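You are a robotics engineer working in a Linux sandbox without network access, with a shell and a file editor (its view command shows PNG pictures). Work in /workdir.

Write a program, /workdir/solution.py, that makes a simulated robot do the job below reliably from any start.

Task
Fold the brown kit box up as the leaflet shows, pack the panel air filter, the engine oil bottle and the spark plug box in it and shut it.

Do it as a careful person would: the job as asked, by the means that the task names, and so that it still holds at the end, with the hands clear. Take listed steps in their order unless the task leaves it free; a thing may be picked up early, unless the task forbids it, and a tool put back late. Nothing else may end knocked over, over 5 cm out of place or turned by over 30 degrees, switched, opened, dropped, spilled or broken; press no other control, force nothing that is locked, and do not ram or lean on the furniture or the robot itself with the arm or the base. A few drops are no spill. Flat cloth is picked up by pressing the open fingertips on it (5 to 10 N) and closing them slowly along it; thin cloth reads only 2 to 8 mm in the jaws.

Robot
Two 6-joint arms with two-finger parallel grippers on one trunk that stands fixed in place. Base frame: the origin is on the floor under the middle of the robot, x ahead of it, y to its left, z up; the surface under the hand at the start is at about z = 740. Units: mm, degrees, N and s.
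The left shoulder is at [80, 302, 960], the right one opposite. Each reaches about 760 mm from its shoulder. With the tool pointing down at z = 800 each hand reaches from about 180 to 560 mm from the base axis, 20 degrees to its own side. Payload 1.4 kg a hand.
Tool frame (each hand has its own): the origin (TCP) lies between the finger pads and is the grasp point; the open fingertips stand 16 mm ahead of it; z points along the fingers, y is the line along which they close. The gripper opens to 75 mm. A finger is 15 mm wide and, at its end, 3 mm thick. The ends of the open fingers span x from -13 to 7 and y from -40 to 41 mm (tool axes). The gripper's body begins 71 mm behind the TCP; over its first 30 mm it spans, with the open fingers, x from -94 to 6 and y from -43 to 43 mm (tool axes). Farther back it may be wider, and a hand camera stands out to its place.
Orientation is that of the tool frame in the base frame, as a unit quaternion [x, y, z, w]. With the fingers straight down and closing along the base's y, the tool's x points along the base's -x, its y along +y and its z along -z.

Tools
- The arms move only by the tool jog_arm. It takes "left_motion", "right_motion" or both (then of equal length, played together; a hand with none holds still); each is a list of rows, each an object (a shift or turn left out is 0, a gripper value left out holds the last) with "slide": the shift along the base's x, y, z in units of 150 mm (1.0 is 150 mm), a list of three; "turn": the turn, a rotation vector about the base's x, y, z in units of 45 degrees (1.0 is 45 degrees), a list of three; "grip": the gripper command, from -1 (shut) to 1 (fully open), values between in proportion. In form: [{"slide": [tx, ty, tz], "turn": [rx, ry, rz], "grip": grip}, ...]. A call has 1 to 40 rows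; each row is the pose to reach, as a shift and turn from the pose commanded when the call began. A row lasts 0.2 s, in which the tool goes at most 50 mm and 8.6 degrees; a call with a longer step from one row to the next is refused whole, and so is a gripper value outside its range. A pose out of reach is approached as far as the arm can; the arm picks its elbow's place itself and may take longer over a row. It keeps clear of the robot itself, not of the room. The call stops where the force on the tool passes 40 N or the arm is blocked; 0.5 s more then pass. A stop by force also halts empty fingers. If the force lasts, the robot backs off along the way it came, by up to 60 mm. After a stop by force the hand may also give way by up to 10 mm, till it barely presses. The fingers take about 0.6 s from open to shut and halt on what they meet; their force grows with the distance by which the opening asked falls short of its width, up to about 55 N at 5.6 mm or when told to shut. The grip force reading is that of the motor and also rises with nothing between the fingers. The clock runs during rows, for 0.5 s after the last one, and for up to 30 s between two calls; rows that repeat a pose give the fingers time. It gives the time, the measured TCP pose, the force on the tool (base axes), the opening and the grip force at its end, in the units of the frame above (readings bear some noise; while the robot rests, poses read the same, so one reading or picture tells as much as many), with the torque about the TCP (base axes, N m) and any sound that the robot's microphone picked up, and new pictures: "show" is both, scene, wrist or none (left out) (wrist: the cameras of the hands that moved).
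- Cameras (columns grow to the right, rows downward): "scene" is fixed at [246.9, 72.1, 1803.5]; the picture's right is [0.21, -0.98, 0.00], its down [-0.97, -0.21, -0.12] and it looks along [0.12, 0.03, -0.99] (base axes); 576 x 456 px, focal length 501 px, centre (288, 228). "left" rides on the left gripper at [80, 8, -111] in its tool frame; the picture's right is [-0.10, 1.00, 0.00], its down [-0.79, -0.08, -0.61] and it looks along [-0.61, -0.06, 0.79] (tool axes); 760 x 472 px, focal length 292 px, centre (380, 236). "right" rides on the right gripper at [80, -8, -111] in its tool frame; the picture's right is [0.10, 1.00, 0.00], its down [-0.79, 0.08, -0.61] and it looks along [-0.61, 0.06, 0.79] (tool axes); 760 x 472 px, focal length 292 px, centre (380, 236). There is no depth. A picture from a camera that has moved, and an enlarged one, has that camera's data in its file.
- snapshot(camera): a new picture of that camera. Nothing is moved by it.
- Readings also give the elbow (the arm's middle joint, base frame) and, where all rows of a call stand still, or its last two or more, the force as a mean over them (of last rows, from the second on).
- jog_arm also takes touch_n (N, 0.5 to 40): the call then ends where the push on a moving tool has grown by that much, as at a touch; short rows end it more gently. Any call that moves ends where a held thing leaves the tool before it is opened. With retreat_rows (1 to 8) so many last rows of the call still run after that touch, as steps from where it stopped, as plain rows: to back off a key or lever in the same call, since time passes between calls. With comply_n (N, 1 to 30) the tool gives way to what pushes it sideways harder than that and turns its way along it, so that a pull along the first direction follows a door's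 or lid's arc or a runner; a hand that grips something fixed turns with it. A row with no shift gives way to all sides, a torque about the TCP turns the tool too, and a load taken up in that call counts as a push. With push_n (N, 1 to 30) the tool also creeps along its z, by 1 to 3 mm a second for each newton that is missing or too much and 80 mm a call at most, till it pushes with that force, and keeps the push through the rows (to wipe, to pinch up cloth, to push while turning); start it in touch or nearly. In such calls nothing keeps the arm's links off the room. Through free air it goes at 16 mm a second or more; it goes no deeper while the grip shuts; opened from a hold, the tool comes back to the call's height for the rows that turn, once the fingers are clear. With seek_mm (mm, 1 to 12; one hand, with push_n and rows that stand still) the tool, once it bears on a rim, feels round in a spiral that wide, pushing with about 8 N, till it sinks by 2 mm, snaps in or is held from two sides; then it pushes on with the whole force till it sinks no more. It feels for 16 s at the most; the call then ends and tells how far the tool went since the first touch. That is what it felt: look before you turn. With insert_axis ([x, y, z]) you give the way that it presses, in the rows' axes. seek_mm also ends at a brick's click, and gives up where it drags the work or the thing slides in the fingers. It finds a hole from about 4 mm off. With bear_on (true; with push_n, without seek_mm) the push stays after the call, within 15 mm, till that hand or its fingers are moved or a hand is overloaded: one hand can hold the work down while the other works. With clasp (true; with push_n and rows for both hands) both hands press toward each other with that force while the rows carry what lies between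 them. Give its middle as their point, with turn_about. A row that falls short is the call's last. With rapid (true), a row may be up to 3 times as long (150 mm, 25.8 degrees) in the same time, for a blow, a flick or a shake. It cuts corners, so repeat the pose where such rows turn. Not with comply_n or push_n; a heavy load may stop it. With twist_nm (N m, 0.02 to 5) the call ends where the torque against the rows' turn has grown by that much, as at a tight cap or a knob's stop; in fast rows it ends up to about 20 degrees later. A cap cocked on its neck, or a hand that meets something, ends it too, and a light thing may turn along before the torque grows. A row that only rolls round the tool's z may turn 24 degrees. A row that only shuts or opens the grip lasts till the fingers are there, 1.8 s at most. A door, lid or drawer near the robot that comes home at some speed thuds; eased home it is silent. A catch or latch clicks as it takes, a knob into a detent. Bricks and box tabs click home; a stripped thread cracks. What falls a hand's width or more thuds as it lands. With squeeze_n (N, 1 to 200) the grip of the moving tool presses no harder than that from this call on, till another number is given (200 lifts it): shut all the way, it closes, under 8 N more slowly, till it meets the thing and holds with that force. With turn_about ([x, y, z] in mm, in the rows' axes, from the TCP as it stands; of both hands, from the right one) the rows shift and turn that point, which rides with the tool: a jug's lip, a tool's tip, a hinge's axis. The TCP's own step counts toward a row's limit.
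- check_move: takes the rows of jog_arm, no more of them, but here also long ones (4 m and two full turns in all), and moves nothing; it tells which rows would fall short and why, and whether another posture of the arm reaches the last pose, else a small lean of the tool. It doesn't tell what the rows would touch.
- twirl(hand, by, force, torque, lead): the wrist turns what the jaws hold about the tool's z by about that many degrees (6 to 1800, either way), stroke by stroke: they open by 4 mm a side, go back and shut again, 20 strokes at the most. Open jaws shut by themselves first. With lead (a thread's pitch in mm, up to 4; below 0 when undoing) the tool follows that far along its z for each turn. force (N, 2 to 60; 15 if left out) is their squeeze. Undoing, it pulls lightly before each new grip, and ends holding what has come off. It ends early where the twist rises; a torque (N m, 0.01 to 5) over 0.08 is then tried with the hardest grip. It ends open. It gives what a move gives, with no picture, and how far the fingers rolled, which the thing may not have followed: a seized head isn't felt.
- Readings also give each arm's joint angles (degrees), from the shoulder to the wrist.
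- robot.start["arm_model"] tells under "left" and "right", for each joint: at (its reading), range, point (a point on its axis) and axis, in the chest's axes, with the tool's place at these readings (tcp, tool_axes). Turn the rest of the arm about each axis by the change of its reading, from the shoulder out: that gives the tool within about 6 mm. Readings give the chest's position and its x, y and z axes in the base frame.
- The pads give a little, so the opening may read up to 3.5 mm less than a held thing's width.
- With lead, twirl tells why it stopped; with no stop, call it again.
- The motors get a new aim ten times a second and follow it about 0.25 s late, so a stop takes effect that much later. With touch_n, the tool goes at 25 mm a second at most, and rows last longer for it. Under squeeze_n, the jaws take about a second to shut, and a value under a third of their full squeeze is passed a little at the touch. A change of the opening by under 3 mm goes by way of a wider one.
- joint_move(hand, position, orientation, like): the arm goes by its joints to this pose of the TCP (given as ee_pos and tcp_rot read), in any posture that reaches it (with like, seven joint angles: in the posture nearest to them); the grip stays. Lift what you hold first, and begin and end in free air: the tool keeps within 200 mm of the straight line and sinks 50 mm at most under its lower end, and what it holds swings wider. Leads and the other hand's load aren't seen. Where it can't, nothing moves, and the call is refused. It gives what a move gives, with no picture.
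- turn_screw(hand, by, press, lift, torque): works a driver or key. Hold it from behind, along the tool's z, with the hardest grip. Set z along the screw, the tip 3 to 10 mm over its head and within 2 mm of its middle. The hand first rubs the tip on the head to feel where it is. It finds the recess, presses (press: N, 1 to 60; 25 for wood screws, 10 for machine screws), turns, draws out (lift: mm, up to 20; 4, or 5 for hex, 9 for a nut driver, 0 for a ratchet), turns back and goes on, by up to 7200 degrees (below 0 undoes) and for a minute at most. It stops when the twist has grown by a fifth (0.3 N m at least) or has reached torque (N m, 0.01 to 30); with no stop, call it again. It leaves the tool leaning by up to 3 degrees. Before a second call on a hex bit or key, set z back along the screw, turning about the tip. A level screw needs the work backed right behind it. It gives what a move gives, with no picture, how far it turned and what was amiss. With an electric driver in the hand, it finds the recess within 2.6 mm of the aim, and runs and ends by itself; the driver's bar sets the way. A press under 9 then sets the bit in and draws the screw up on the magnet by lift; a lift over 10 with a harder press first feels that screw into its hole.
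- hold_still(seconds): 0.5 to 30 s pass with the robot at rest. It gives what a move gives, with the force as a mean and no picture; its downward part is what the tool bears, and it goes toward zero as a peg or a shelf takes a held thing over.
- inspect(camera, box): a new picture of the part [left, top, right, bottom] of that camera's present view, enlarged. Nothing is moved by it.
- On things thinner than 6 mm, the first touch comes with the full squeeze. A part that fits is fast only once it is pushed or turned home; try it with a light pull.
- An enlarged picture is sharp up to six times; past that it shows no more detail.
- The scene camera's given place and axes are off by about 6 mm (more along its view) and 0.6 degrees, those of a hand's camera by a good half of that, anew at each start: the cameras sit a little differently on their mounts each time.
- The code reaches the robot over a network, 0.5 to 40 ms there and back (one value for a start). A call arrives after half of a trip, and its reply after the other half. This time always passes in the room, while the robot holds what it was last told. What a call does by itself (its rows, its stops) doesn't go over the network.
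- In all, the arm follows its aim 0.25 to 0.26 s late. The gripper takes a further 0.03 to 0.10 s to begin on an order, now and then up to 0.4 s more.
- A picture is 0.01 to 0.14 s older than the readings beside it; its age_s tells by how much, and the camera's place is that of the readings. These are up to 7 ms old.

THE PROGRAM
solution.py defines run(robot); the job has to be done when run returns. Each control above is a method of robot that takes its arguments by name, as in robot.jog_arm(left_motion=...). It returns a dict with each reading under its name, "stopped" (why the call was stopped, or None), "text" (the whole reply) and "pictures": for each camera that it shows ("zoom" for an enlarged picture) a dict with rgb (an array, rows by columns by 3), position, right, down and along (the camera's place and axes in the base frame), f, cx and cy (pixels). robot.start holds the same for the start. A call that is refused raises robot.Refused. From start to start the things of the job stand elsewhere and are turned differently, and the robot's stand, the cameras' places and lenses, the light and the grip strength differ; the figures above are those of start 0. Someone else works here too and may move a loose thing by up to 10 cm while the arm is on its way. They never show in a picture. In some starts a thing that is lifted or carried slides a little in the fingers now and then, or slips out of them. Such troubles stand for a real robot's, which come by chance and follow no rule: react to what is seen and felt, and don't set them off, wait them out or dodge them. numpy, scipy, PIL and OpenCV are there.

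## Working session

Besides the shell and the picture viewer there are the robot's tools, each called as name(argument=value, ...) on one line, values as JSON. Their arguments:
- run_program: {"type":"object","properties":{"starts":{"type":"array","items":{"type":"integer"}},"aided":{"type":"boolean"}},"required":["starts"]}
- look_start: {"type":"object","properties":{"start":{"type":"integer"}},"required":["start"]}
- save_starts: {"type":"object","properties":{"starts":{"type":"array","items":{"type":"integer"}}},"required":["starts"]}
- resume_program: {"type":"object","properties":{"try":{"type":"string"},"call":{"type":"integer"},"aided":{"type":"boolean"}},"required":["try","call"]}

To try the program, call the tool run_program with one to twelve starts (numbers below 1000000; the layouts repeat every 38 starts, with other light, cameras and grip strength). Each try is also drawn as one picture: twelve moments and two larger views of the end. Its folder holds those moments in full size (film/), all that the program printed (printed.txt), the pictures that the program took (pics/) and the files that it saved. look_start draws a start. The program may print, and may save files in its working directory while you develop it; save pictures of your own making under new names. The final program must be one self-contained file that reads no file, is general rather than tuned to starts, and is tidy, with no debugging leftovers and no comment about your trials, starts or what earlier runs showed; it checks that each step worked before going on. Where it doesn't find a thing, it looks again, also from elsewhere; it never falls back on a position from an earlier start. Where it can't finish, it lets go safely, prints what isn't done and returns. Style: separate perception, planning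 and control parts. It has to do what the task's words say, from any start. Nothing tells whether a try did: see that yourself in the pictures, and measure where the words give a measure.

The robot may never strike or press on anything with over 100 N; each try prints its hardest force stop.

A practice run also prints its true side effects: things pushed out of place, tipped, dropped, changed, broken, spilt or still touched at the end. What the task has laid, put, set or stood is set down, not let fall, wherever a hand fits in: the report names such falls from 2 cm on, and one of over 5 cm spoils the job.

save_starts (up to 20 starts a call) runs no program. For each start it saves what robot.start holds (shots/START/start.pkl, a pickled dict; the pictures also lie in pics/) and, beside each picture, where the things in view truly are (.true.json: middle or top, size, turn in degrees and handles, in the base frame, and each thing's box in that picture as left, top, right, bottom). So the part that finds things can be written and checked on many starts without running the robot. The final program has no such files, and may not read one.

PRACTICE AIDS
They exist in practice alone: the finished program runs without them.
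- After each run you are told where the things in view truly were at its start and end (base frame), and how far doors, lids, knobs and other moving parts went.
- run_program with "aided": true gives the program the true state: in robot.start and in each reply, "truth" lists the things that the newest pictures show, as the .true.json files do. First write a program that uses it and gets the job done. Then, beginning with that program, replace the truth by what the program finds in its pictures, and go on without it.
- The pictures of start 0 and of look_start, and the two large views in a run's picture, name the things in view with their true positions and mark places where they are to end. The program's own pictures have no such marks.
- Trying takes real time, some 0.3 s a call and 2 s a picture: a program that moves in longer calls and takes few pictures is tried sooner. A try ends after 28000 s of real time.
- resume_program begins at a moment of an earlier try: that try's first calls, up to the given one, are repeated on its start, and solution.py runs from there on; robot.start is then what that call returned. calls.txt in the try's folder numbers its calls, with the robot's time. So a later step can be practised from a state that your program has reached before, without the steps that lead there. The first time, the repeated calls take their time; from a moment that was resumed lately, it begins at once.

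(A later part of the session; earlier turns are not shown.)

```bash
cd /workdir; cat dev/skills.py
```

```text
def sd(a):
    return np.sin(np.radians(a))


def cd(a):
    return np.cos(np.radians(a))


def other(hand):
    return HANDS[hand == "left"]


NOOKS = {"notch": ((0, -112), (0, -1)), "front ear": ((151, -67), (0.7, -0.7)), "back ear": ((151, 67), (0.7, 0.7)),
         "wing": ((108, 124), (0.92, 0.4)), "tuck": ((88, 230), (0.8, 0.6))}
NOOK_PAIRS = (("front ear", "tuck"), ("front ear", "back ear"), ("front ear", "wing"), ("notch", "tuck"))
HAND_CORNERS = np.array([(x, y, z) for x, y0, z in ((6, 45, -55), (-94, 45, -55), (-94, 45, -101), (6, 45, -101), (97, 22, -104), (97, 22, -134), (-10, 35, -190))
                         for y in (y0, -y0)] + [(6, 0, 16)], float)


def reachable(arms, hand, T, margin=5):
    corners = apply(T, HAND_CORNERS)
    plate = np.hypot((corners[:, 0] - 150).clip(0), (abs(corners[:, 2] - 830) - 45).clip(0))
    return plate.min() > 25 and arms.model[hand].margin(T) > margin


def table_touch(hand, place):
    tilt = np.clip((np.hypot(place[0] - 60, place[1] - 300 * SIDE[hand]) - 420) / 4.5, 0, 50)
    return at(rot(EY, -tilt) @ rot(EZ, -90 * SIDE[hand]) @ DOWN, np.add(place, EZ * 1.5 * sd(tilt)))


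def plan_slide(arms, box, goal):
    middle = pose(None, [0, 55, 0])
    stations = [blend(box @ middle, goal @ middle, t) @ inv(middle) for t in np.linspace(0, 1, 13)]
    best = (0, None)
    for first, second in NOOK_PAIRS:
        for mirror in (1, -1):
            nooks = [np.array(NOOKS[first]) * [mirror, 1], np.array(NOOKS[second]) * [-mirror, 1]]
            for held in (dict(zip(HANDS, nooks)), dict(zip(HANDS, nooks[::-1]))):
                def touch(station, gap=-4, height=0):
                    return {h: table_touch(h, apply(station, [*(n[0] + gap * n[1]), height - CARD / 2])) for h, n in held.items()}
                steps, skew = [], 0
                for station in stations:
                    T = touch(station)
                    across = unit(T["left"][:3, 3] - T["right"][:3, 3])[1]
                    if across < 0.55 or not all(reachable(arms, h, P) for h, P in touch(station, 12, 45).items()):
                        break
                    steps, skew = steps + [T], max(skew, 1 - across)
                score = len(steps) - skew - 0.3 * (first == "notch" or second == "wing")
                if len(steps) > 1 and score > best[0]:
                    end = stations[len(steps) - 1]
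                    best = score, (touch(box, 14), steps, touch(end, 14))
    return best[1]


def raised(T, height):
    return pose(None, [0, 0, height]) @ T


def feel_table(A, poses):
    """Lowers the fingertips from just above the given poses; gives how much higher than there the table is."""
    A.move({h: raised(T, 3) for h, T in poses.items()}, speed=40)
    free, found = {h: A.force(h)[2] for h in poses}, {}
    for depth in (-2.5, -4.5, -7):
        A.move({h: raised(T, depth) for h, T in poses.items() if h not in found}, speed=20)
        for h in set(poses) - set(found):
            push = A.force(h)[2] - free[h]
            height = A.model[h].tool(A.q(h))[2, 3] - poses[h][2, 3]
            if push > 3.5 or height - depth > 1.8 or depth < -6:
                found[h] = height + 0.08 * push
        if len(found) == len(poses):
            break
    return found


def slide_blank(W, goal):
    A = W.arms
    first, along, last = plan_slide(A, W.box, goal)
    for h in HANDS:
        A.swing(h, raised(first[h], 75))
    A.move({h: raised(first[h], 10) for h in HANDS}, opening={h: 0 for h in HANDS}, settle=3)
    level = feel_table(A, first)
    A.move({h: [raised(step[h], level[h] - 0.2) for step in [first] + along] for h in HANDS}, speed=60)
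    A.move({h: [raised(blend(along[-1][h], last[h], 0.5), 3), raised(last[h], 50)] for h in HANDS})


def arc(u, hinge_at, radius, angle, behind=0.0):
    return np.array([u, hinge_at + radius * cd(angle) + behind * sd(angle), radius * sd(angle) - behind * cd(angle)])


def arc_force(angle, turning, inward=0.0):
    return np.array([0, -turning * sd(angle) - inward * cd(angle), turning * cd(angle) - inward * sd(angle)])


class Hold:
    def __init__(self, W, hand, u, v, stance, point=(6, 0, 16), press=20):
        self.arms, self.hand, self.side = W.arms, hand, Side(W.box, hand)
        self.place, self.stance, self.point, self.press = np.array([u, v, CARD / 2]), stance, point, press

    def above(self, height, shift=(0, 0)):
        return self.side.aim(self.place + [*shift, height], self.stance, self.point, opening=0)

    def against(self, force=(0, 0, 0), share=0.7):
        return self.side.aim(self.place, self.stance, self.point, (-share * force[0], share * force[1], -self.press), 0)

    def take(self):
        self.arms.move({self.hand: self.above(12)}, settle=2)
        self.arms.move({self.hand: [self.above(-1.5), self.against()]}, speed=80)

    def leave(self, height=80, shift=(0, 0)):
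        self.arms.move({self.hand: [self.above(0), self.above(12), self.above(height, shift)]})


def pry(W, hand, hold, u, hinge_at, length, lift, stages, curl=0.0):
    A, side = W.arms, Side(W.box, hand)

    def tip(angle, gap=0, height=0, force=(0, 0, 0)):
        radius = length * (1 - curl * (angle / 40) ** 2) + gap
        return side.aim(arc(u, hinge_at, radius, angle, CARD / 2) + height * EZ, (0, 5.5), (0, 20, 16), force, 40)

    A.swing(hand, tip(0, 6, 70).T)
    A.move({hand: tip(0, 5, 10)}, settle=1)
    level = feel_table(A, {hand: tip(0, 5).T})[hand]
    for top, thrust in stages:
        A.move({hand: [tip(0, 5, level - 1), tip(0, -8, level - 1)]}, speed=40)
        angles = np.r_[0, np.linspace(0, top, 5)]
        forces = [arc_force(a, lift * min(1, a / 14) - 3 * (a == 0), thrust) for a in angles]
        A.move({hand: [tip(a, 0, level, f) for a, f in zip(angles, forces)], hold.hand: [hold.against(f) for f in forces]}, speed=90)
        W.note("pried")
        A.move({hand: [tip(top / 3, force=arc_force(0, 0, thrust / 2)), tip(top / 4, 8)], hold.hand: [hold.against()] * 2}, speed=80)
        W.note("set")


class Pusher:
    """A shut hand whose tip gets under the front or back wall and turns it about its crease."""

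    def __init__(self, W, hand, last_lean, u=-20):
        self.W, self.arms, self.hand, self.side = W, W.arms, hand, Side(W.box, hand)
        self.last_lean, self.u = last_lean, u

    def tip(self, v, z, lean=58, force=(0, 0, 0)):
        return self.side.aim((self.u, v, z), (20, lean), (3, 0, 16), force, 0)

    def behind(self, angle, force=(0, 0, 0), radius=49):
        return self.tip(*arc(0, 59, radius, angle, 4)[1:], np.interp(angle, (20, 138), (58, self.last_lean)), force)

    def wedge(self, hold):
        self.arms.move({self.hand: self.tip(126, 3)}, speed=80)
        self.arms.move({self.hand: [self.tip(116, 3), self.tip(108, 4)], hold.hand: [hold.against(), hold.against((0, -8, 0))]}, speed=60)
        self.W.note("in")

    def turn(self, hold, first, last):
        angles = np.linspace(first, last, 2 + int((last - first) / 10))
        forces = [arc_force(a, min(5.3, (a - first) / 4 + 1)) for a in angles]
        self.arms.move({self.hand: [self.behind(a, f) for a, f in zip(angles, forces)], hold.hand: [hold.against(f) for f in forces]}, speed=80)
        self.W.note(last)

    def release(self, hold, last):
        angles = np.linspace(last, 0.45 * last, 6)[1:]
        self.arms.move({self.hand: [self.behind(a) for a in angles], hold.hand: [hold.against() for a in angles]}, speed=100)
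        self.W.note("back")


def fold_back_wall(W, hand):
    A, push = W.arms, Pusher(W, hand, 35)
    hold = Hold(W, other(hand), -10, 5, (0, 50), (0, 2, 16))
    A.move({hand: [push.side.aim((-20, 330, 40), (0, 10), (0, 20, 16)), push.tip(310, 20, 50), push.tip(300, 8), push.tip(255, 12)]})
    A.move({hand: [push.tip(*arc(0, 117, r, a, 3)[1:]) for a, r in ((20, 140), (40, 140), (58, 130), (66, 95), (66, 40))]})
    W.note("up")
    push.wedge(hold)
    push.turn(hold, 12, 80)
    push.release(hold, 80)
    hold.leave(15)
    hold = Hold(W, hold.hand, -10, 45, (0, 54), (0, 2, 16))
    hold.take()
    push.turn(hold, 40, 145)
    hold.leave(25, (0, 30))
    W.note("left")
    A.move({hold.hand: [hold.side.aim(arc(-10, -14, 95, a, 3) + 36 * EZ, (10, 70), opening=0) for a in (15, 35, 55, 70)]})
    W.note("lid back")
    A.last = W.robot.hold_still(seconds=3)
    A.move({hold.hand: hold.above(40, (0, 30))})
    hold.take()
    push.release(hold, 145)
    A.move({hand: [push.tip(140, 30), push.tip(260, 80, 40)]})
    hold.leave(70, (0, 100))


def fold_front_wall(W, hand):
    A, push = W.arms, Pusher(W, hand, 52, -30)
    hold = Hold(W, other(hand), -30, 10, (28, 0))
    A.move({hold.hand: [hold.side.aim((-60, 260, 260), (28, 20)), hold.above(250)]})
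    hold.take()
    W.note("held")
    A.move({hand: push.tip(140, 25)})
    push.wedge(hold)
    push.turn(hold, 12, 145)
    A.last = W.robot.hold_still(seconds=8)
    push.release(hold, 145)
    A.move({hand: [push.tip(140, 40), push.tip(200, 120, 40)]})
    hold.leave(100)


def carry_by_front_wall(W, hand, goal, wall=86):
    A, side = W.arms, Side(W.box, hand)

    def grasp(height, t=0):
        return blend(W.box, goal, t) @ inv(W.box) @ side.aim((-40, -59 - height * cd(wall), height * sd(wall)), (25, wall - 90)).T

    A.move({hand: grasp(90)}, opening={hand: 60})
    A.move({hand: grasp(30)})
    A.grip(hand, 0)
    W.note("gripped")
    A.move({hand: [grasp(31, t) for t in np.linspace(0, 1, 9)]}, speed=80)
    W.note("carried")
    A.grip(hand, 50)
    A.move({hand: grasp(120, 1)})
    W.box = goal


def ear_point(end, wall, angle, radius, height, behind):
    """A place behind the outer face of the front (end -1) or back (end 1) ear."""
    inward, out = radius * sd(angle) - behind * cd(angle), radius * cd(angle) + behind * sd(angle)
    return np.array([end * (59 + height * cd(wall) - inward * sd(wall)), 90 + out, height * sd(wall) + inward * cd(wall)])


EAR_STANCES = {1: ((10, 35, 35, 38), (55, 45, 20, 5), (0, 0, 0, 0), (0, -15, -45, -60)),
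               -1: ((35, 25, 5, -5), (10, 20, 25, 24), (0, 0, 0, 0), (-60, -55, -40, -20))}


def ear_aim(side, end, angle, push=0):
    stance = [np.interp(angle, (0, 60, 110, 150), v) for v in EAR_STANCES[end]]
    place = ear_point(end, 80 - 4 * end, angle, np.interp(angle, (60, 110), (44, 41)), np.interp(angle, (80, 140), (24, 10)), 4)
    return side.aim(place, stance, force=(-end * push * cd(angle), -push * sd(angle), 0), opening=0)


def fold_ears(W, hand):
    A, side = W.arms, Side(W.box, hand)
    for end in (1, -1):
        start = ear_aim(side, end, -25).T
        near = pose(None, side.vector((0, 30, 0) if end > 0 else (0, 0, 50))) @ start
        if end > 0:
            A.swing(hand, raised(start, 30) @ pose(None, [0, 0, -60]))
        A.move({hand: [near, start]}, opening={hand: 0})
        for angles in (range(-10, 100, 15), range(110, 171, 15)):
            A.move({hand: [ear_aim(side, end, a, np.clip(a / 15, 0, 1.5)) for a in angles]})
            W.note(angles[-1])
        A.last = W.robot.hold_still(seconds=6)
        if end > 0:
            A.move({hand: [ear_aim(side, end, a) for a in range(150, 59, -15)] + [side.aim((0, 150, 80), (30, 30))]})
        else:
            A.move({hand: [raised(ear_aim(side, end, a).T, z) for a, z in ((150, 8), (130, 18), (110, 20), (90, 22), (90, 70))]})
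        W.note("back")


def wall_aim(side, angle, push=0):
    """Angles up to 90 raise the outer wall; the next 180 roll the inner wall over."""
    over = max(angle - 90, 0)
    place = arc(0, 93.2, 58, min(angle, 90)) + arc(0, 0, 6.8, angle - over / 2) + arc(0, 0, np.interp(angle, (195, 240, 265), (43, 39, 30)), angle, np.interp(angle, (150, 200), (4, 1.4)))
    opening = np.interp(angle, (110, 160), (0, 1)) * (np.interp(angle, (180, 230), (104, 95)) - place[1])
    stance = np.interp(angle, (20, 130), (15, 34)), np.interp(angle, (20, 90, 170, 215), (58, 45, 15, 0))
    return side.aim(place, stance, (0, -max(opening, 0) / 2, 16), arc_force(angle, push), max(opening, 0))


class FrontGrip:
    """A hand that holds the box by its front wall, on its own side of the notch."""
    edge = 215

    def __init__(self, W, hand):
        self.arms, self.hand, self.side = W.arms, hand, Side(W.box, hand)

    def aim(self, u=-59, z=30, force=(0, 0, 0), opening=0):
        return self.side.aim((u, 42, z), (0, 35, 0, 90), force=force, opening=opening)

    def take(self):
        self.arms.swing(self.hand, self.aim(-68, 100).T)
        self.arms.move({self.hand: [self.aim(-68, 80, opening=50)] * 3 + [self.aim(-68, opening=50), self.aim(-63, opening=24), self.aim(opening=8)]}, settle=1)
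        self.arms.grip(self.hand, 0)

    def tilted(self, angle):
        return hinge(self.side.point((0, self.edge, 0)), -self.side.sign * self.side.vector(EX), angle) @ self.aim().T

    def against(self, force=(0, 0, 0)):
        return self.aim(force=(0, 0.7 * force[1], -10))

    def leave(self):
        self.arms.move({self.hand: self.aim()})
        self.arms.grip(self.hand, 40)
        self.arms.move({self.hand: self.aim(z=110, opening=40)})


class EarGrip(FrontGrip):
    """A hand that holds the box by the back ear on its own side, and so keeps the back wall upright."""

    def aim(self, wall=87.5, z=0, force=(0, 0, 0), opening=0):
        corner = self.side.point((59, 88, 0))
        T = hinge(corner, self.side.turn @ EY, 92 - wall) @ self.side.aim((24, 85, 16), (46, 0, -7)).T
        return Aim(raised(T, z), self.side.vector(force), apply(inv(T), corner), opening)

    def against(self, force=(0, 0, 0)):
        return self.aim(force=(0, 0.7 * force[1], -6))

    def take(self):
        A, hand = self.arms, self.hand
        A.swing(hand, self.aim(80, 80).T)
        A.move({hand: [self.aim(76, 55, opening=40)] * 3 + [self.aim(68, opening=40), self.aim(68, opening=10)]}, settle=1)
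        A.grip(hand, 0, squeeze_n=6)
        A.move({hand: [self.aim(a) for a in (74, 80, 86, 92)] + [self.aim(92, -3), self.aim(92)]}, speed=50)
        A.grip(hand, 0, squeeze_n=200)
        A.move({hand: self.against()})

    def leave(self):
        self.arms.move({self.hand: self.aim()})
        self.arms.grip(self.hand, 36)
        self.arms.move({self.hand: self.aim(z=70, opening=36)})


class WallGrip(FrontGrip):
    """A hand that holds the box by the finished side wall on its own side."""
    edge = 95

    def aim(self, z=36, force=(0, 0, 0), opening=0):
        return self.side.aim((0, 90, z), (25, 0), (0, 0, 0), force, opening)

    def take(self):
        self.arms.move({self.hand: [self.aim(90, opening=50)] * 3 + [self.aim(opening=50)]})
        self.arms.grip(self.hand, 0, squeeze_n=25)

    def leave(self):
        self.arms.move({self.hand: self.aim()})
        self.arms.grip(self.hand, 40, squeeze_n=200)
        self.arms.move({self.hand: self.aim(z=110, opening=40)})


def roll_side(W, hand, hold):
    A, side = W.arms, Side(W.box, hand)
    A.swing(hand, side.aim((0, 250, 60), (15, 58)).T)
    A.move({hand: side.aim((0, 240, 10), (15, 58), opening=0), hold.hand: hold.tilted(6)}, settle=2)
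    W.note("tilted")
    A.move({hand: side.aim((0, 200, 10), (15, 58))})
    A.move({hold.hand: [hold.aim(), hold.against()]}, speed=60)
    W.note("down")
    for angles in (np.arange(15, 211, 15), (225, 240), (250, 260), (270,)):
        pushes = np.interp(angles, (15, 30, 90, 110, 180, 230), (0, 1.5, 1.5, 2.5, 3.5, 0))
        A.move({hand: [wall_aim(side, a, f) for a, f in zip(angles, pushes)], hold.hand: [hold.against(arc_force(a, f)) for a, f in zip(angles, pushes)]}, speed=80)
        W.note(angles[-1])
    A.grip(hand, 0, squeeze_n=6)
    W.note("shut " + tab(W, hand[0].upper()))
    A.move({hand: raised(wall_aim(side, 270).T, -20)}, speed=30)
    W.note("dragged " + tab(W, hand[0].upper()))
    A.grip(hand, 30, squeeze_n=200)
    A.move({hand: side.aim((0, 88, 72), (15, 0))})
    A.grip(hand, 0)
    A.move({hand: [side.aim((0, 88, 59.5), (15, 0), (4, 0, 16), (0, 0, -f)) for f in (0, 28, 28, 0)] + [side.aim((0, 88, 75), (15, 0))]}, speed=100)
    W.note("pressed")


def fold_side(W, hand):
    hold = EarGrip(W, other(hand))
    hold.take()
    W.note("held")
    front = FrontGrip(W, hand)
    front.take()
    W.note("front")
    front.leave()
    roll_side(W, hand, hold)
    hold.leave()


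def fold_other_side(W, hand):
    hold = WallGrip(W, other(hand))
    hold.take()
    W.note("held")
    roll_side(W, hand, hold)
    hold.leave()


def lid_poses(box, gape, wing=0, tuck=0):
    return panel_poses(box, dict(B=87, lid=93 - gape, Lw=wing, Rw=wing, tuck=tuck))


def wing_aim(box, hand, gape, wing, back=0, opening=None):
    s, slant = -SIDE[hand], 40
    grasp = at(tool_rot([-s * sd(slant), -cd(slant), 0], [s * cd(slant), -sd(slant), 0]), [s * 121, 189, 0], (0, 0, 16 + back))
    return Aim(lid_poses(box, gape, wing)[hand[0].upper() + "w"] @ grasp, opening=opening)


def tuck_aim(box, hand, gape, tuck, back=0, opening=None):
    s, slant = -SIDE[hand], 50
    grasp = at(tool_rot([-s * sd(slant), -cd(slant), 0], [s * cd(slant), -sd(slant), 0]), [s * 25, 252, 0], (0, 0, 16 + back))
    return Aim(lid_poses(box, gape, 0, tuck)["tuck"] @ grasp, opening=opening)


def lid_press(side, gape, height=0, force=0, along=78, v=42):
    normal = np.array([sd(gape), 0, cd(gape)])
    place = np.array([62 - along * cd(gape), v, 58 + along * sd(gape)]) + (1.4 + height) * normal
    return side.aim(place, (-8, 52), (6, 2, 16), -force * normal, 0)


def crease_tuck(W, hand):
    A, helper = W.arms, other(hand)
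    A.swing(helper, wing_aim(W.box, helper, 97, 0, 55).T)
    A.swing(hand, tuck_aim(W.box, hand, 97, 0, 70).T)
    A.move({hand: [tuck_aim(W.box, hand, 97, 0, b, 70) for b in (70, 70, 70, 0)], helper: [wing_aim(W.box, helper, 97, 0, b, 70) for b in (55, 55, 55, 0)]})
    A.move({hand: tuck_aim(W.box, hand, 97, 0, 0, 0), helper: wing_aim(W.box, helper, 97, 0, 0, 0)}, settle=4)
    W.note("gripped")
    steps = ((99, 30), (101, 60), (102, 84), (102, 84), (100, 60), (98, 40))
    A.move({hand: [tuck_aim(W.box, hand, g, t) for g, t in steps], helper: [wing_aim(W.box, helper, g, 0) for g, t in steps]})
    W.note("creased")
    A.grip(hand, 40)
    A.move({hand: tuck_aim(W.box, hand, 98, 40, 90)})
    W.note("free")


def enter_wings(W, hand):
    A = W.arms
    A.move({hand: [wing_aim(W.box, hand, 98, 0, b, 60) for b in (70, 0)]})
    A.grip(hand, 0)
    W.note("gripped")
    for steps in (((96, 20), (92, 40), (86, 60), (78, 80), (74, 93)), ((66, 93), (58, 92), (49, 92))):
        A.move({h: [wing_aim(W.box, h, g, w) for g, w in steps] for h in HANDS})
        W.note(steps[-1])


def tuck_press(side, gape, height=0, force=0):
    place = np.array([62, -20, 58 + height]) + rot(EY, gape) @ [-114.5, 0, 0] + rot(EY, gape - 36) @ [-14, 0, 1.4]
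    return side.aim(place, (0, 25, 0, 75), (6, 0, 16), force * rot(EY, gape - 36) @ -EZ, 0)


def ramp_aim(side, gape, tuck, push=0, back=0):
    edge = np.array([63, -28, 58]) + rot(EY, gape) @ [-114.5, 0, 0] + rot(EY, gape - tuck) @ [-52.3, 0, 1.4]
    stance = (0, 15, 0, np.interp(tuck, (45, 85), (70, 90)), np.interp(tuck, (85, 105), (0, 5)))
    reach = np.interp(tuck, (40, 105), (13, 17))
    slope = np.interp(tuck, (45, 105), (38, 15))
    place = (edge[0] - back - np.interp(stance[3], (70, 90), (15, 7)), edge[1], max(edge[2] - reach, 62))
    return side.aim(place, stance, (0, 15, 16), (push * cd(slope), 0, -push * sd(slope)), 30)


def shut_lid(W, hand):
    A, helper = W.arms, other(hand)
    side, top = Side(W.box, hand), Side(W.box, helper)
    A.grip(hand, 24)
    A.move({hand: [wing_aim(W.box, hand, 49, 92, 26), side.aim((-40, 135, 100), (72, 0)), side.aim((-30, 130, 185), (15, 20, 0, 45), opening=0), tuck_press(side, 49, 35), tuck_press(side, 49, 2)]})
    W.note("on tuck")
    A.grip(helper, 24)
    hold = Hold(W, helper, 10, 86, (10, 26), (6, 2, 16), 24)
    hold.place[2] = 59.5
    A.move({helper: [wing_aim(W.box, helper, 49, 92, 26), top.aim((-40, 135, 100), (72, 0)), hold.above(30, (0, 30))]})
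    hold.take()
    W.note("held")
    A.move({hand: [tuck_press(side, g, 0, 3) for g in (45, 35, 25, 12, 4)]}, speed=80)
    W.note("lowered")
    A.move({hand: [tuck_press(side, 28), tuck_press(side, 40, 15)]})
    W.note("sprung")
    ramp(W, hand, hold)


def ramp(W, hand, hold):
    A, helper = W.arms, other(hand)
    side, top = Side(W.box, hand), Side(W.box, helper)
    gape, tuck = 94 - (ang(W, "lid") or 55), ang(W, "tuck") or 39
    A.move({hand: [raised(ramp_aim(side, gape, tuck, 0, 12).T, 50), ramp_aim(side, gape, tuck, 0, 8)]})
    W.note("ramp")
    for steps in (((40, 2), (50, 3), (60, 4)), ((75, 4), (90, 4.5)), ((104, 4.5),)):
        A.move({hand: [ramp_aim(side, gape, t, f) for t, f in steps], helper: [hold.against((f, 0, 0)) for t, f in steps]}, speed=60)
        W.note(steps[-1])
    shoehorn(W, hand, hold)


def shoehorn(W, hand, hold):
    A, helper = W.arms, other(hand)
    side, top = Side(W.box, hand), Side(W.box, helper)

    def horn(u, z, nod, force=(0, 0, 0), opening=0):
        return side.aim((u, -28, z), (0, 15, 0, 90, nod), (0, opening / 2, 16), force, opening)

    A.move({hand: [horn(-56, 50, 8, (3, 0, 0), 30)]}, speed=60)
    W.note("down")
    A.move({hand: [horn(-58, 50, 8, (2, 0, 0), 12)]}, speed=60, settle=1)
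    W.note("astride")
    A.grip(hand, 0, squeeze_n=10)
    W.note("pinched")
    hold.leave(40, (0, 20))
    A.move({hand: horn(-62, 50, 8, (0, 0, -3)), helper: top.aim((15, 110, 140), (5, 45))})
    press_home(W, hand)


def press_home(W, hand):
    A, helper = W.arms, other(hand)
    side, top = Side(W.box, hand), Side(W.box, helper)

    def horn(u, z, nod, force=(0, 0, 0), opening=0):
        return side.aim((u, -28, z), (0, 15, 0, 90, nod), (0, opening / 2, 16), force, opening)

    A.move({helper: lid_press(top, 36, 15)})
    W.note("over lid")
    for steps in (((33, 0), (31, 10)), ((26, 12),), ((20, 12),), ((14, 12),), ((9, 12),)):
        A.move({helper: [lid_press(top, g, 0, f) for g, f in steps]}, speed=60)
        W.note(steps)
    A.grip(hand, 12, squeeze_n=200)
    A.move({hand: [horn(-62, 66, 12, opening=12), horn(-72, 85, 12, opening=12)]}, speed=60)
    W.note("out")
    A.move({hand: side.aim((-80, 100, 140), (0, 25, 0, 90, 0))})
    A.move({helper: [lid_press(top, g, 0, f) for g, f in ((4, 12), (-1, 22))]}, speed=50)
    W.note("shut")
    A.move({helper: lid_press(top, 0, 40)})
    W.note("off")
```

```bash
cd /workdir; cat dev/harness.py; cat dev/fake.py; cat dev/geom.py
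```

```text
import pickle, os, time
np.set_printoptions(precision=1, suppress=True, linewidth=220)
SHORT={'front wall':'F','back wall':'B','lid':'lid','tuck flap':'tuck','left lid wing':'Lw','right lid wing':'Rw','left front ear':'LFe','right front ear':'RFe','left back ear':'LBe','right back ear':'RBe','left outer wall':'Lo','left wall top':'Lt','left inner wall':'Li','right outer wall':'Ro','right wall top':'Rt','right inner wall':'Ri'}
class Spy:
    def __init__(s, robot, n=0):
        s.r, s.n, s.start, s.Refused, s.truth = robot, n, robot.start, robot.Refused, robot.start.get('truth')
    def __getattr__(s, name):
        f = getattr(s.r, name)
        def g(**k):
            if s.__dict__.get('W') and name in('jog_arm','joint_move'): save(s.W,'auto')
            out = f(**k); s.n += 1
            if out.get('truth') is not None: s.truth = out['truth']
            for key in out:
                if name!='check_move' and not key.startswith(('left_','right_','chest','text','truth','pictures','clock','stopped','taken','stops so')) and 'times;' not in key and 'joints allow' not in key: print('  NOTE', s.n, key, out[key])
            return out
        return g
def true_box(truth):
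    T={t['name']:t for t in truth or []}
    b=T.get('brown kit box')
    if not b: return None
    return pose(rot(EZ,b['yaw']),[b['centre'][0],b['centre'][1],TABLE+CARD/2])
def anchor(W, B):
    Bt=true_box(W.robot.start.get('truth'))
    if Bt is None: return B
    W.scene=Bt@inv(B)@W.scene
    return Bt
def tstr(truth):
    T={t['name']:t for t in truth or []}
    b=T.get('brown kit box')
    return (f"box {[int(v) for v in b['centre']]} {b['yaw']:.0f} t{b['tilt']} " if b else '')+' '.join(f"{v}={T['brown kit box '+k]['now']:.0f}" for k,v in SHORT.items() if 'brown kit box '+k in T and not re.fullmatch(HIDE,v) and abs(T['brown kit box '+k]['now'])>0.6)
def save(W, name):
    if os.getcwd()=='/workdir': return
    r=W.robot; W.robot=W.arms.robot=None; last=W.arms.last; W.arms.last={k:v for k,v in last.items() if k!='pictures'}
    def plain(o): return {'__c':type(o).__name__,'d':{k:plain(v) for k,v in o.__dict__.items()}} if type(o).__name__ in globals() and hasattr(o,'__dict__') else {k:plain(v) for k,v in o.items()} if isinstance(o,dict) else [plain(v) for v in o] if isinstance(o,list) else o
    pickle.dump((r.n,plain(W)),open(f'ck_{name}.pkl','ab')); W.robot=W.arms.robot=r; W.arms.last=last
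    if name!='auto': print('CHECKPOINT',name,'call',r.n,'clock',last.get('clock'))
def load(robot, path, call=None):
    if call: path=f'/workdir/runs/{path}/ck_auto.pkl'
    f=open(path,'rb');n,d=pickle.load(f)
    while call and n<call: n,d=pickle.load(f)
    n=call or n
    def back(o):
        if isinstance(o,dict) and '__c' in o:
            x=object.__new__(globals()[o['__c']]); x.__dict__.update({k:back(v) for k,v in o['d'].items()}); return x
        return {k:back(v) for k,v in o.items()} if isinstance(o,dict) else [back(v) for v in o] if isinstance(o,list) else o
    W=back(d); W.robot=W.arms.robot=Spy(robot,n) if robot else None
    A=W.arms
    if robot: W.robot.W=W;Spy.W0=W
    if type(robot).__name__=='Fake': robot.attach(W)
    if not hasattr(A,'goal'): A.goal={h:Aim(A.model[h].tool(inverse(h,A.command[h])),opening=min(75,A.last[h+'_opening'])) for h in HANDS}
    if not hasattr(A,'lead'): A.lead={h:(A.q(h),np.zeros(6)) for h in HANDS}
    return W
def shot(W,name,cams=('zoom',)):
    if os.getcwd()=='/workdir': return
    ims=[]
    for c in cams:
        p=W.zoom(apply(W.box,[[-230,-130,0],[230,-130,0],[-230,290,0],[230,290,0]])) if c=='zoom' else W.robot.snapshot(camera=c)['pictures'][c]
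        ims.append(cv2.resize(p['rgb'],(int(p['rgb'].shape[1]*456/p['rgb'].shape[0]),456)))
    cv2.imwrite(f's_{W.robot.n:04d}_{name}.png',np.hstack(ims)[...,::-1])
    print('shot',name,tstr(W.robot.truth))
def rep(W,h,tag='',point=(0,0,16)):
    A=W.arms;Bi=inv(W.box)
    print(W.robot.n,tag,h[0],'aim',apply(Bi@A.aim(h),point),'at',apply(Bi@A.where(h),point),'F',Bi[:3,:3]@A.force(h),'op',A.last[h+'_opening'],tstr(W.robot.truth))
import builtins, traceback, re
def print(*a, **k):
    with open('log.txt' if os.getcwd()!='/workdir' else '/dev/stdout','a') as f: builtins.print(re.sub(r'\[ ','[',re.sub(' +',' ',' '.join(map(str,a)))), file=f)
def run(robot):
    t=time.time()
    try: main(robot)
    except Exception as e: print(*[f'{f.name}:{f.lineno}' for f in traceback.extract_tb(e.__traceback__)],repr(e)[:300])
    if getattr(Spy,'W0',None): save(Spy.W0,'auto');print('last call',Spy.W0.robot.n)
    print('real',round(time.time()-t))
    robot.inspect(camera='scene',box=[0,0,20,20])
def ang(W,k):
    for t in W.robot.truth or []:
        if SHORT.get(t['name'][14:])==k: return t['now']
def sd(a): return np.sin(np.radians(a))
def cd(a): return np.cos(np.radians(a))
def reload(robot,path,n):
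    W=load(robot,path);W.robot.n=n;W.arms.last=robot.start
    up=[{'slide':[0,0,.2]},{'slide':[0,0,.5]}];W.robot.jog_arm(left_motion=up,right_motion=up)
    for h in HANDS: W.park(h)
    W.robot.snapshot(camera='scene');W.box=true_box(W.robot.truth);return W
def err(W,h,tag=''):
    A=W.arms;S=Side(W.box,h);f=lambda v:(S.turn.T@v)*[1,S.sign,1]
    print(W.robot.n,tag,h[0],'at',f(apply(A.where(h),(0,0,16))-S.centre),'err',f(apply(A.where(h),(0,0,16))-apply(A.aim(h),(0,0,16))),'F',f(-A.force(h)).round(0),tstr(W.robot.truth))
def sync(W):
    B=true_box(W.robot.truth);W.box=W.box if B is None else B;print(W.robot.n,'sync',tstr(W.robot.truth))
def closeup(W,h,name,point=(0,0,16),half=40,cam=None):
    if os.getcwd()=='/workdir': return
    A=W.arms;cam=cam or h;p=dict(f=292,cx=380,cy=236)
    u,v=project(p,apply(inv(A.where(cam)@A.model[cam].mount)@A.where(h),point))
    im=W.robot.inspect(camera=cam,box=[int(u-half),int(v-half*.75),int(u+half),int(v+half*.75)])['pictures']['zoom']['rgb']
    im=(255*(im/255)**.6).astype('u1')
    cv2.imwrite(f's_{W.robot.n:04d}_{name}.png',cv2.resize(im,(608,456))[...,::-1])
def _note(W,tag):
    A=W.arms;out=[]
    for h in HANDS:
        S=Side(W.box,h);f=lambda v:(S.turn.T@v)*[1,S.sign,1];tip=apply(A.where(h),(0,0,16))
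        if abs(tip[1])<450: out.append(f"{h[0]} e{f(tip-apply(A.aim(h),(0,0,16))).round().astype(int)} F{f(-A.force(h)).round().astype(int)} o{A.last[h+'_opening']:.1f}")
    print(W.robot.n,tag,*out,tstr(W.robot.truth))
World.note=_note
def tab(W,s):
    o,t,i=[ang(W,s+k) for k in 'oti']
    if None in (o,t,i): return '?'
    return f"tabX {93.2+58*cd(o)+6.8*cd(o+t)+60*cd(o+t+i):.2f} z {58*sd(o)+6.8*sd(o+t)+60*sd(o+t+i):.2f} ({o} {t} {i})"
HIDE=''
import sys;sys.path.insert(0,'/workdir')
import solution as S,numpy as np
from solution import *
import builtins
class Fake:
    class Refused(Exception): pass
    start={}
    def attach(s,W): s.W=W;s.C=dict(W.arms.command);s.op={h:W.arms.goal[h].opening for h in HANDS};s.t=0;s.seen=set();s.start=s.reply()
    def reply(s):
        r={'stopped':None,'clock':s.t,'truth':[dict(name='brown kit box',centre=s.W.box[:3,3],yaw=yaw_of(s.W.box),tilt=0)]+getattr(S,'FAKE_ITEMS',[])}
        for h in HANDS: r.update({h+'_ee_pos':s.C[h][:3,3],h+'_tcp_rot':Rotation.from_matrix(s.C[h][:3,:3]).as_quat(),h+'_wrist_force':[0,0,0],h+'_ft_torque':[0,0,0],h+'_opening':s.op[h]+.5,h+'_grip_force':0})
        return r
    def check(s,h,T):
        c=apply(T,HAND_CORNERS);pl=np.hypot((c[:,0]-150).clip(0),(abs(c[:,2]-830)-45).clip(0)).min();m=joint_margin(h,T);n=s.W.robot.n
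        if (m<6 or pl<22) and (n,h) not in s.seen: s.seen.add((n,h));builtins.print('!',n+1,h,'margin',round(m),'plate',round(pl),inverse(h,T))
    def jog_arm(s,**k):
        for h in HANDS:
            C=P=s.C[h]
            for row in k.get(h+'_motion',[]):
                T=pose(rotvec(np.array(row.get('turn',[0,0,0]))*np.pi/4)@C[:3,:3],C[:3,3]+150*np.array(row.get('slide',[0,0,0])));g=pose_gap(P,T);P=T
                assert np.linalg.norm(g[:3])<50 and np.linalg.norm(g[3:])<8.6,('step',g);s.check(h,T)
                if 'grip' in row: s.op[h]=(row['grip']+1)*37.5
            s.C[h]=P
        s.t+=.5+.2*len(k.get('left_motion') or k['right_motion']);return s.reply()
    def joint_move(s,hand,position,orientation,like): s.C[hand]=pose(Rotation.from_quat(orientation).as_matrix(),position);s.check(hand,s.C[hand]);s.t+=2;return s.reply()
    def hold_still(s,seconds): s.t+=seconds;return s.reply()
    def snapshot(s,camera): return s.reply()
if '-v' not in sys.argv: S.print=lambda *a:0
f=Fake();S.main(f);builtins.print('dry ok',round(f.t),'s')
from scipy.spatial import ConvexHull
def _cyl(a,b,r,n=10):
    a,b=np.array(a,float),np.array(b,float);z=unit(b-a);x=unit(np.cross(z,[.3,.5,.8]));y=np.cross(z,x)
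    c=[r*(np.cos(t)*x+np.sin(t)*y) for t in np.arange(n)*2*np.pi/n];return np.r_[a+c,b+c]
def _bx(x,y,z): return np.array([(a,b,c) for a in x for b in y for c in z],float)
SECT=[(16,-6,2),(0,-25,5),(-14,-40,7.5),(-37,-69,20),(-52,-94,27)]
def hand_parts(h,op):
    P={}
    for s in (1,-1):
        for k,((z0,x0,t0),(z1,x1,t1)) in enumerate(zip(SECT,SECT[1:])):
            P[f"f{'+' if s>0 else '-'}{k}"]=np.r_[_bx((6,x0),(s*op/2,s*(op/2+t0)),(z0,)),_bx((6,x1),(s*op/2,s*(op/2+t1)),(z1,))]
    P['body']=_bx((6,-94),(43,-43),(-55,-101));P['motor']=_cyl((-44,0,-101),(-44,0,-195),30)
    P['cam']=_bx((66,96),(8*SIDE[h]-14,8*SIDE[h]+14),(-104,-134));P['stalk']=_cyl((-20,0,-122),(70,8*SIDE[h],-122),5,4)
    return P
def _cloud(V,step=4):
    H=ConvexHull(V);out=[]
    for a,b,c in V[H.simplices]:
        n=int(max(np.linalg.norm(b-a),np.linalg.norm(c-a),np.linalg.norm(c-b))/step)+1
        out+=[a+(b-a)*i/n+(c-a)*j/n for i in range(n+1) for j in range(n+1-i)]
    out=np.r_[V,out];_,i=np.unique(np.round(out/step*1.3),axis=0,return_index=True);return np.r_[V,out[i]]
_CL={}
def hand_cloud(h,op):
    if h not in _CL: _CL[h]={k:_cloud(v,2 if k in('f+0','f-0') else 4) for k,v in hand_parts(h,0).items()}
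    return {k:v+[0,(op/2 if k[1]=='+' else -op/2) if k[0]=='f' else 0,0] for k,v in _CL[h].items()}
def arm_parts(h,T):
    q=inverse(h,T)
    if q is None: return {}
    L=[l@pose(None,[0,300*SIDE[h],960]) for l in link_poses(h,q)]
    return {'j5':apply(L[3],_cyl((399,0,350),(399,0,410),30)),'j4':apply(L[3],_cyl((325,-36,324),(325,36,324),30)),'l4':apply(L[3],_cyl((335,0,340),(390,0,390),22,6)),
            'fore':apply(L[2],_cyl((130,0,324),(325,0,324),27)),'upper':apply(L[1],_cyl((80,0,0),(80,0,264),30))}
def plate_dist(P,poly):
    a=poly;b=np.roll(poly,-1,0);d=P[:,None,:2]-a;e=b-a
    t=((d*e).sum(2)/(e*e).sum(1)).clip(0,1);r=np.linalg.norm(d-t[...,None]*e,axis=2).min(1)
    cr=((a[:,1]>P[:,None,1])!=(b[:,1]>P[:,None,1]))&(d[...,0]<e[:,0]*d[...,1]/(e[:,1]+1e-9))
    r[cr.sum(1)%2==1]=0;z=abs(P[:,2])-1.5
    return np.where(r==0,z,np.hypot(r,z.clip(0)))
def clearances(hands,box,angles,near=4,extra=()):
    """hands: {h:(T,op)} -> text"""
    out=[];PP=panel_poses(box,angles);ALL={}
    for h,(T,op) in hands.items():
        C={k:apply(T,v) for k,v in hand_cloud(h,op).items()}
        C.update({k:_cloud(v,14) for k,v in arm_parts(h,T).items() if k!='upper'})
        names=np.concatenate([[k]*len(v) for k,v in C.items()]);P=np.concatenate(list(C.values()));ALL[h]=(names,P)
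        m=joint_margin(h,T)
        if m<9: out.append(f'{h[0]}:JOINT {m:.0f} {inverse(h,T)}')
        D={'table':P[:,2]-740+1e3*(P[:,0]<(extra or [0])[0]),'PLATE':np.hypot((P[:,0]-150).clip(0),(abs(P[:,2]-830)-20).clip(0))-18}
        for n,(_,_,_,poly) in PANELS.items():
            Q=apply(inv(PP[n]),P);k=(abs(Q[:,2])<near+2)&((Q[:,:2]>poly.min(0)-near)&(Q[:,:2]<poly.max(0)+near)).all(1)
            D[n]=np.full(len(P),99.)
            if k.any(): D[n][k]=plate_dist(Q[k],poly)
        for n,d in D.items():
            bad={}
            for i in np.nonzero(d<near)[0]: bad[names[i]]=min(bad.get(names[i],99),d[i])
            if bad and not (n in('table','floor') and set(bad)<={'f+0','f-0'} and min(bad.values())>-1): out.append(f"{h[0]}:{n}("+' '.join(f'{k}={v:.0f}' for k,v in bad.items())+')')
    if len(ALL)==2:
        from scipy.spatial import cKDTree
        (n1,P1),(n2,P2)=ALL.values();d,j=cKDTree(P2).query(P1,distance_upper_bound=40);i=d.argmin()
        if d[i]<25: out.append(f'ARMS {n1[i]}-{n2[j[i]]}={d[i]:.0f}')
    return ' '.join(out)
def draw(hands,box,angles,az=-20,el=25,size=(420,330),scale=.75,centre=(0,0,70),label='',things=()):
    R=box[:3,:3]@rot(EZ,az)@rot(EX,-el)@np.c_[EX,-EZ,EY];c=apply(box,centre)
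    W_,H_=size;im=np.full((H_,W_,3),255,'u1');zb=np.full((H_,W_),1e9)
    def face(V,col,edge=False):
        Q=(V-c)@R;uv=Q[:,:2]*scale+[W_/2,H_/2];n=np.cross(Q-Q.mean(0),np.roll(Q,-1,0)-Q.mean(0)).sum(0);n/=np.linalg.norm(n)+1e-9
        if abs(n[2])<.01: return
        m=np.zeros((H_,W_),'u1');cv2.fillPoly(m,[np.round(uv*8).astype('i4')],1,shift=3)
        if edge: cv2.polylines(m,[np.round(uv*8).astype('i4')],True,2,shift=3)
        y,x=np.nonzero(m);z=((Q[0]@n-n[0]*(x-W_/2)/scale-n[1]*(y-H_/2)/scale)/n[2]).clip(Q[:,2].min(),Q[:,2].max());k=z<zb[y,x];y,x=y[k],x[k];zb[y,x]=z[k]
        im[y,x]=np.array(col)*(.5+.5*abs(n@unit([.4,.6,.7])))*np.where(m[y,x]==2,.4,1)[:,None]
    PP=panel_poses(box,angles)
    for n,(_,_,_,poly) in PANELS.items():
        a,b=apply(PP[n],lifted(poly,1.4)),apply(PP[n],lifted(poly,-1.4));face(a,(150,210,250),1);face(b,(80,140,200),1)
        for i in range(len(a)): face(np.array([a[i-1],a[i],b[i],b[i-1]]),(40,60,90))
    def solid(V,col):
        for t in ConvexHull(V).simplices: face(V[t],col)
    for h,(T,op) in hands.items():
        for k,V in hand_parts(h,op).items(): solid(apply(T,V),(230,150,120) if h=='left' else (120,200,120))
        for k,V in arm_parts(h,T).items(): solid(V,(200,200,200))
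    for V in things: solid(V,(60,60,220))
    return cv2.putText(im,label,(4,14),0,.45,(0,0,200))
def sheet(ims,n=3,path='/workdir/tmp/a.png'):
    ims=ims+[ims[0]*0]*(-len(ims)%n);cv2.imwrite(path,np.vstack([np.hstack(ims[k:k+n]) for k in range(0,len(ims),n)]))
```

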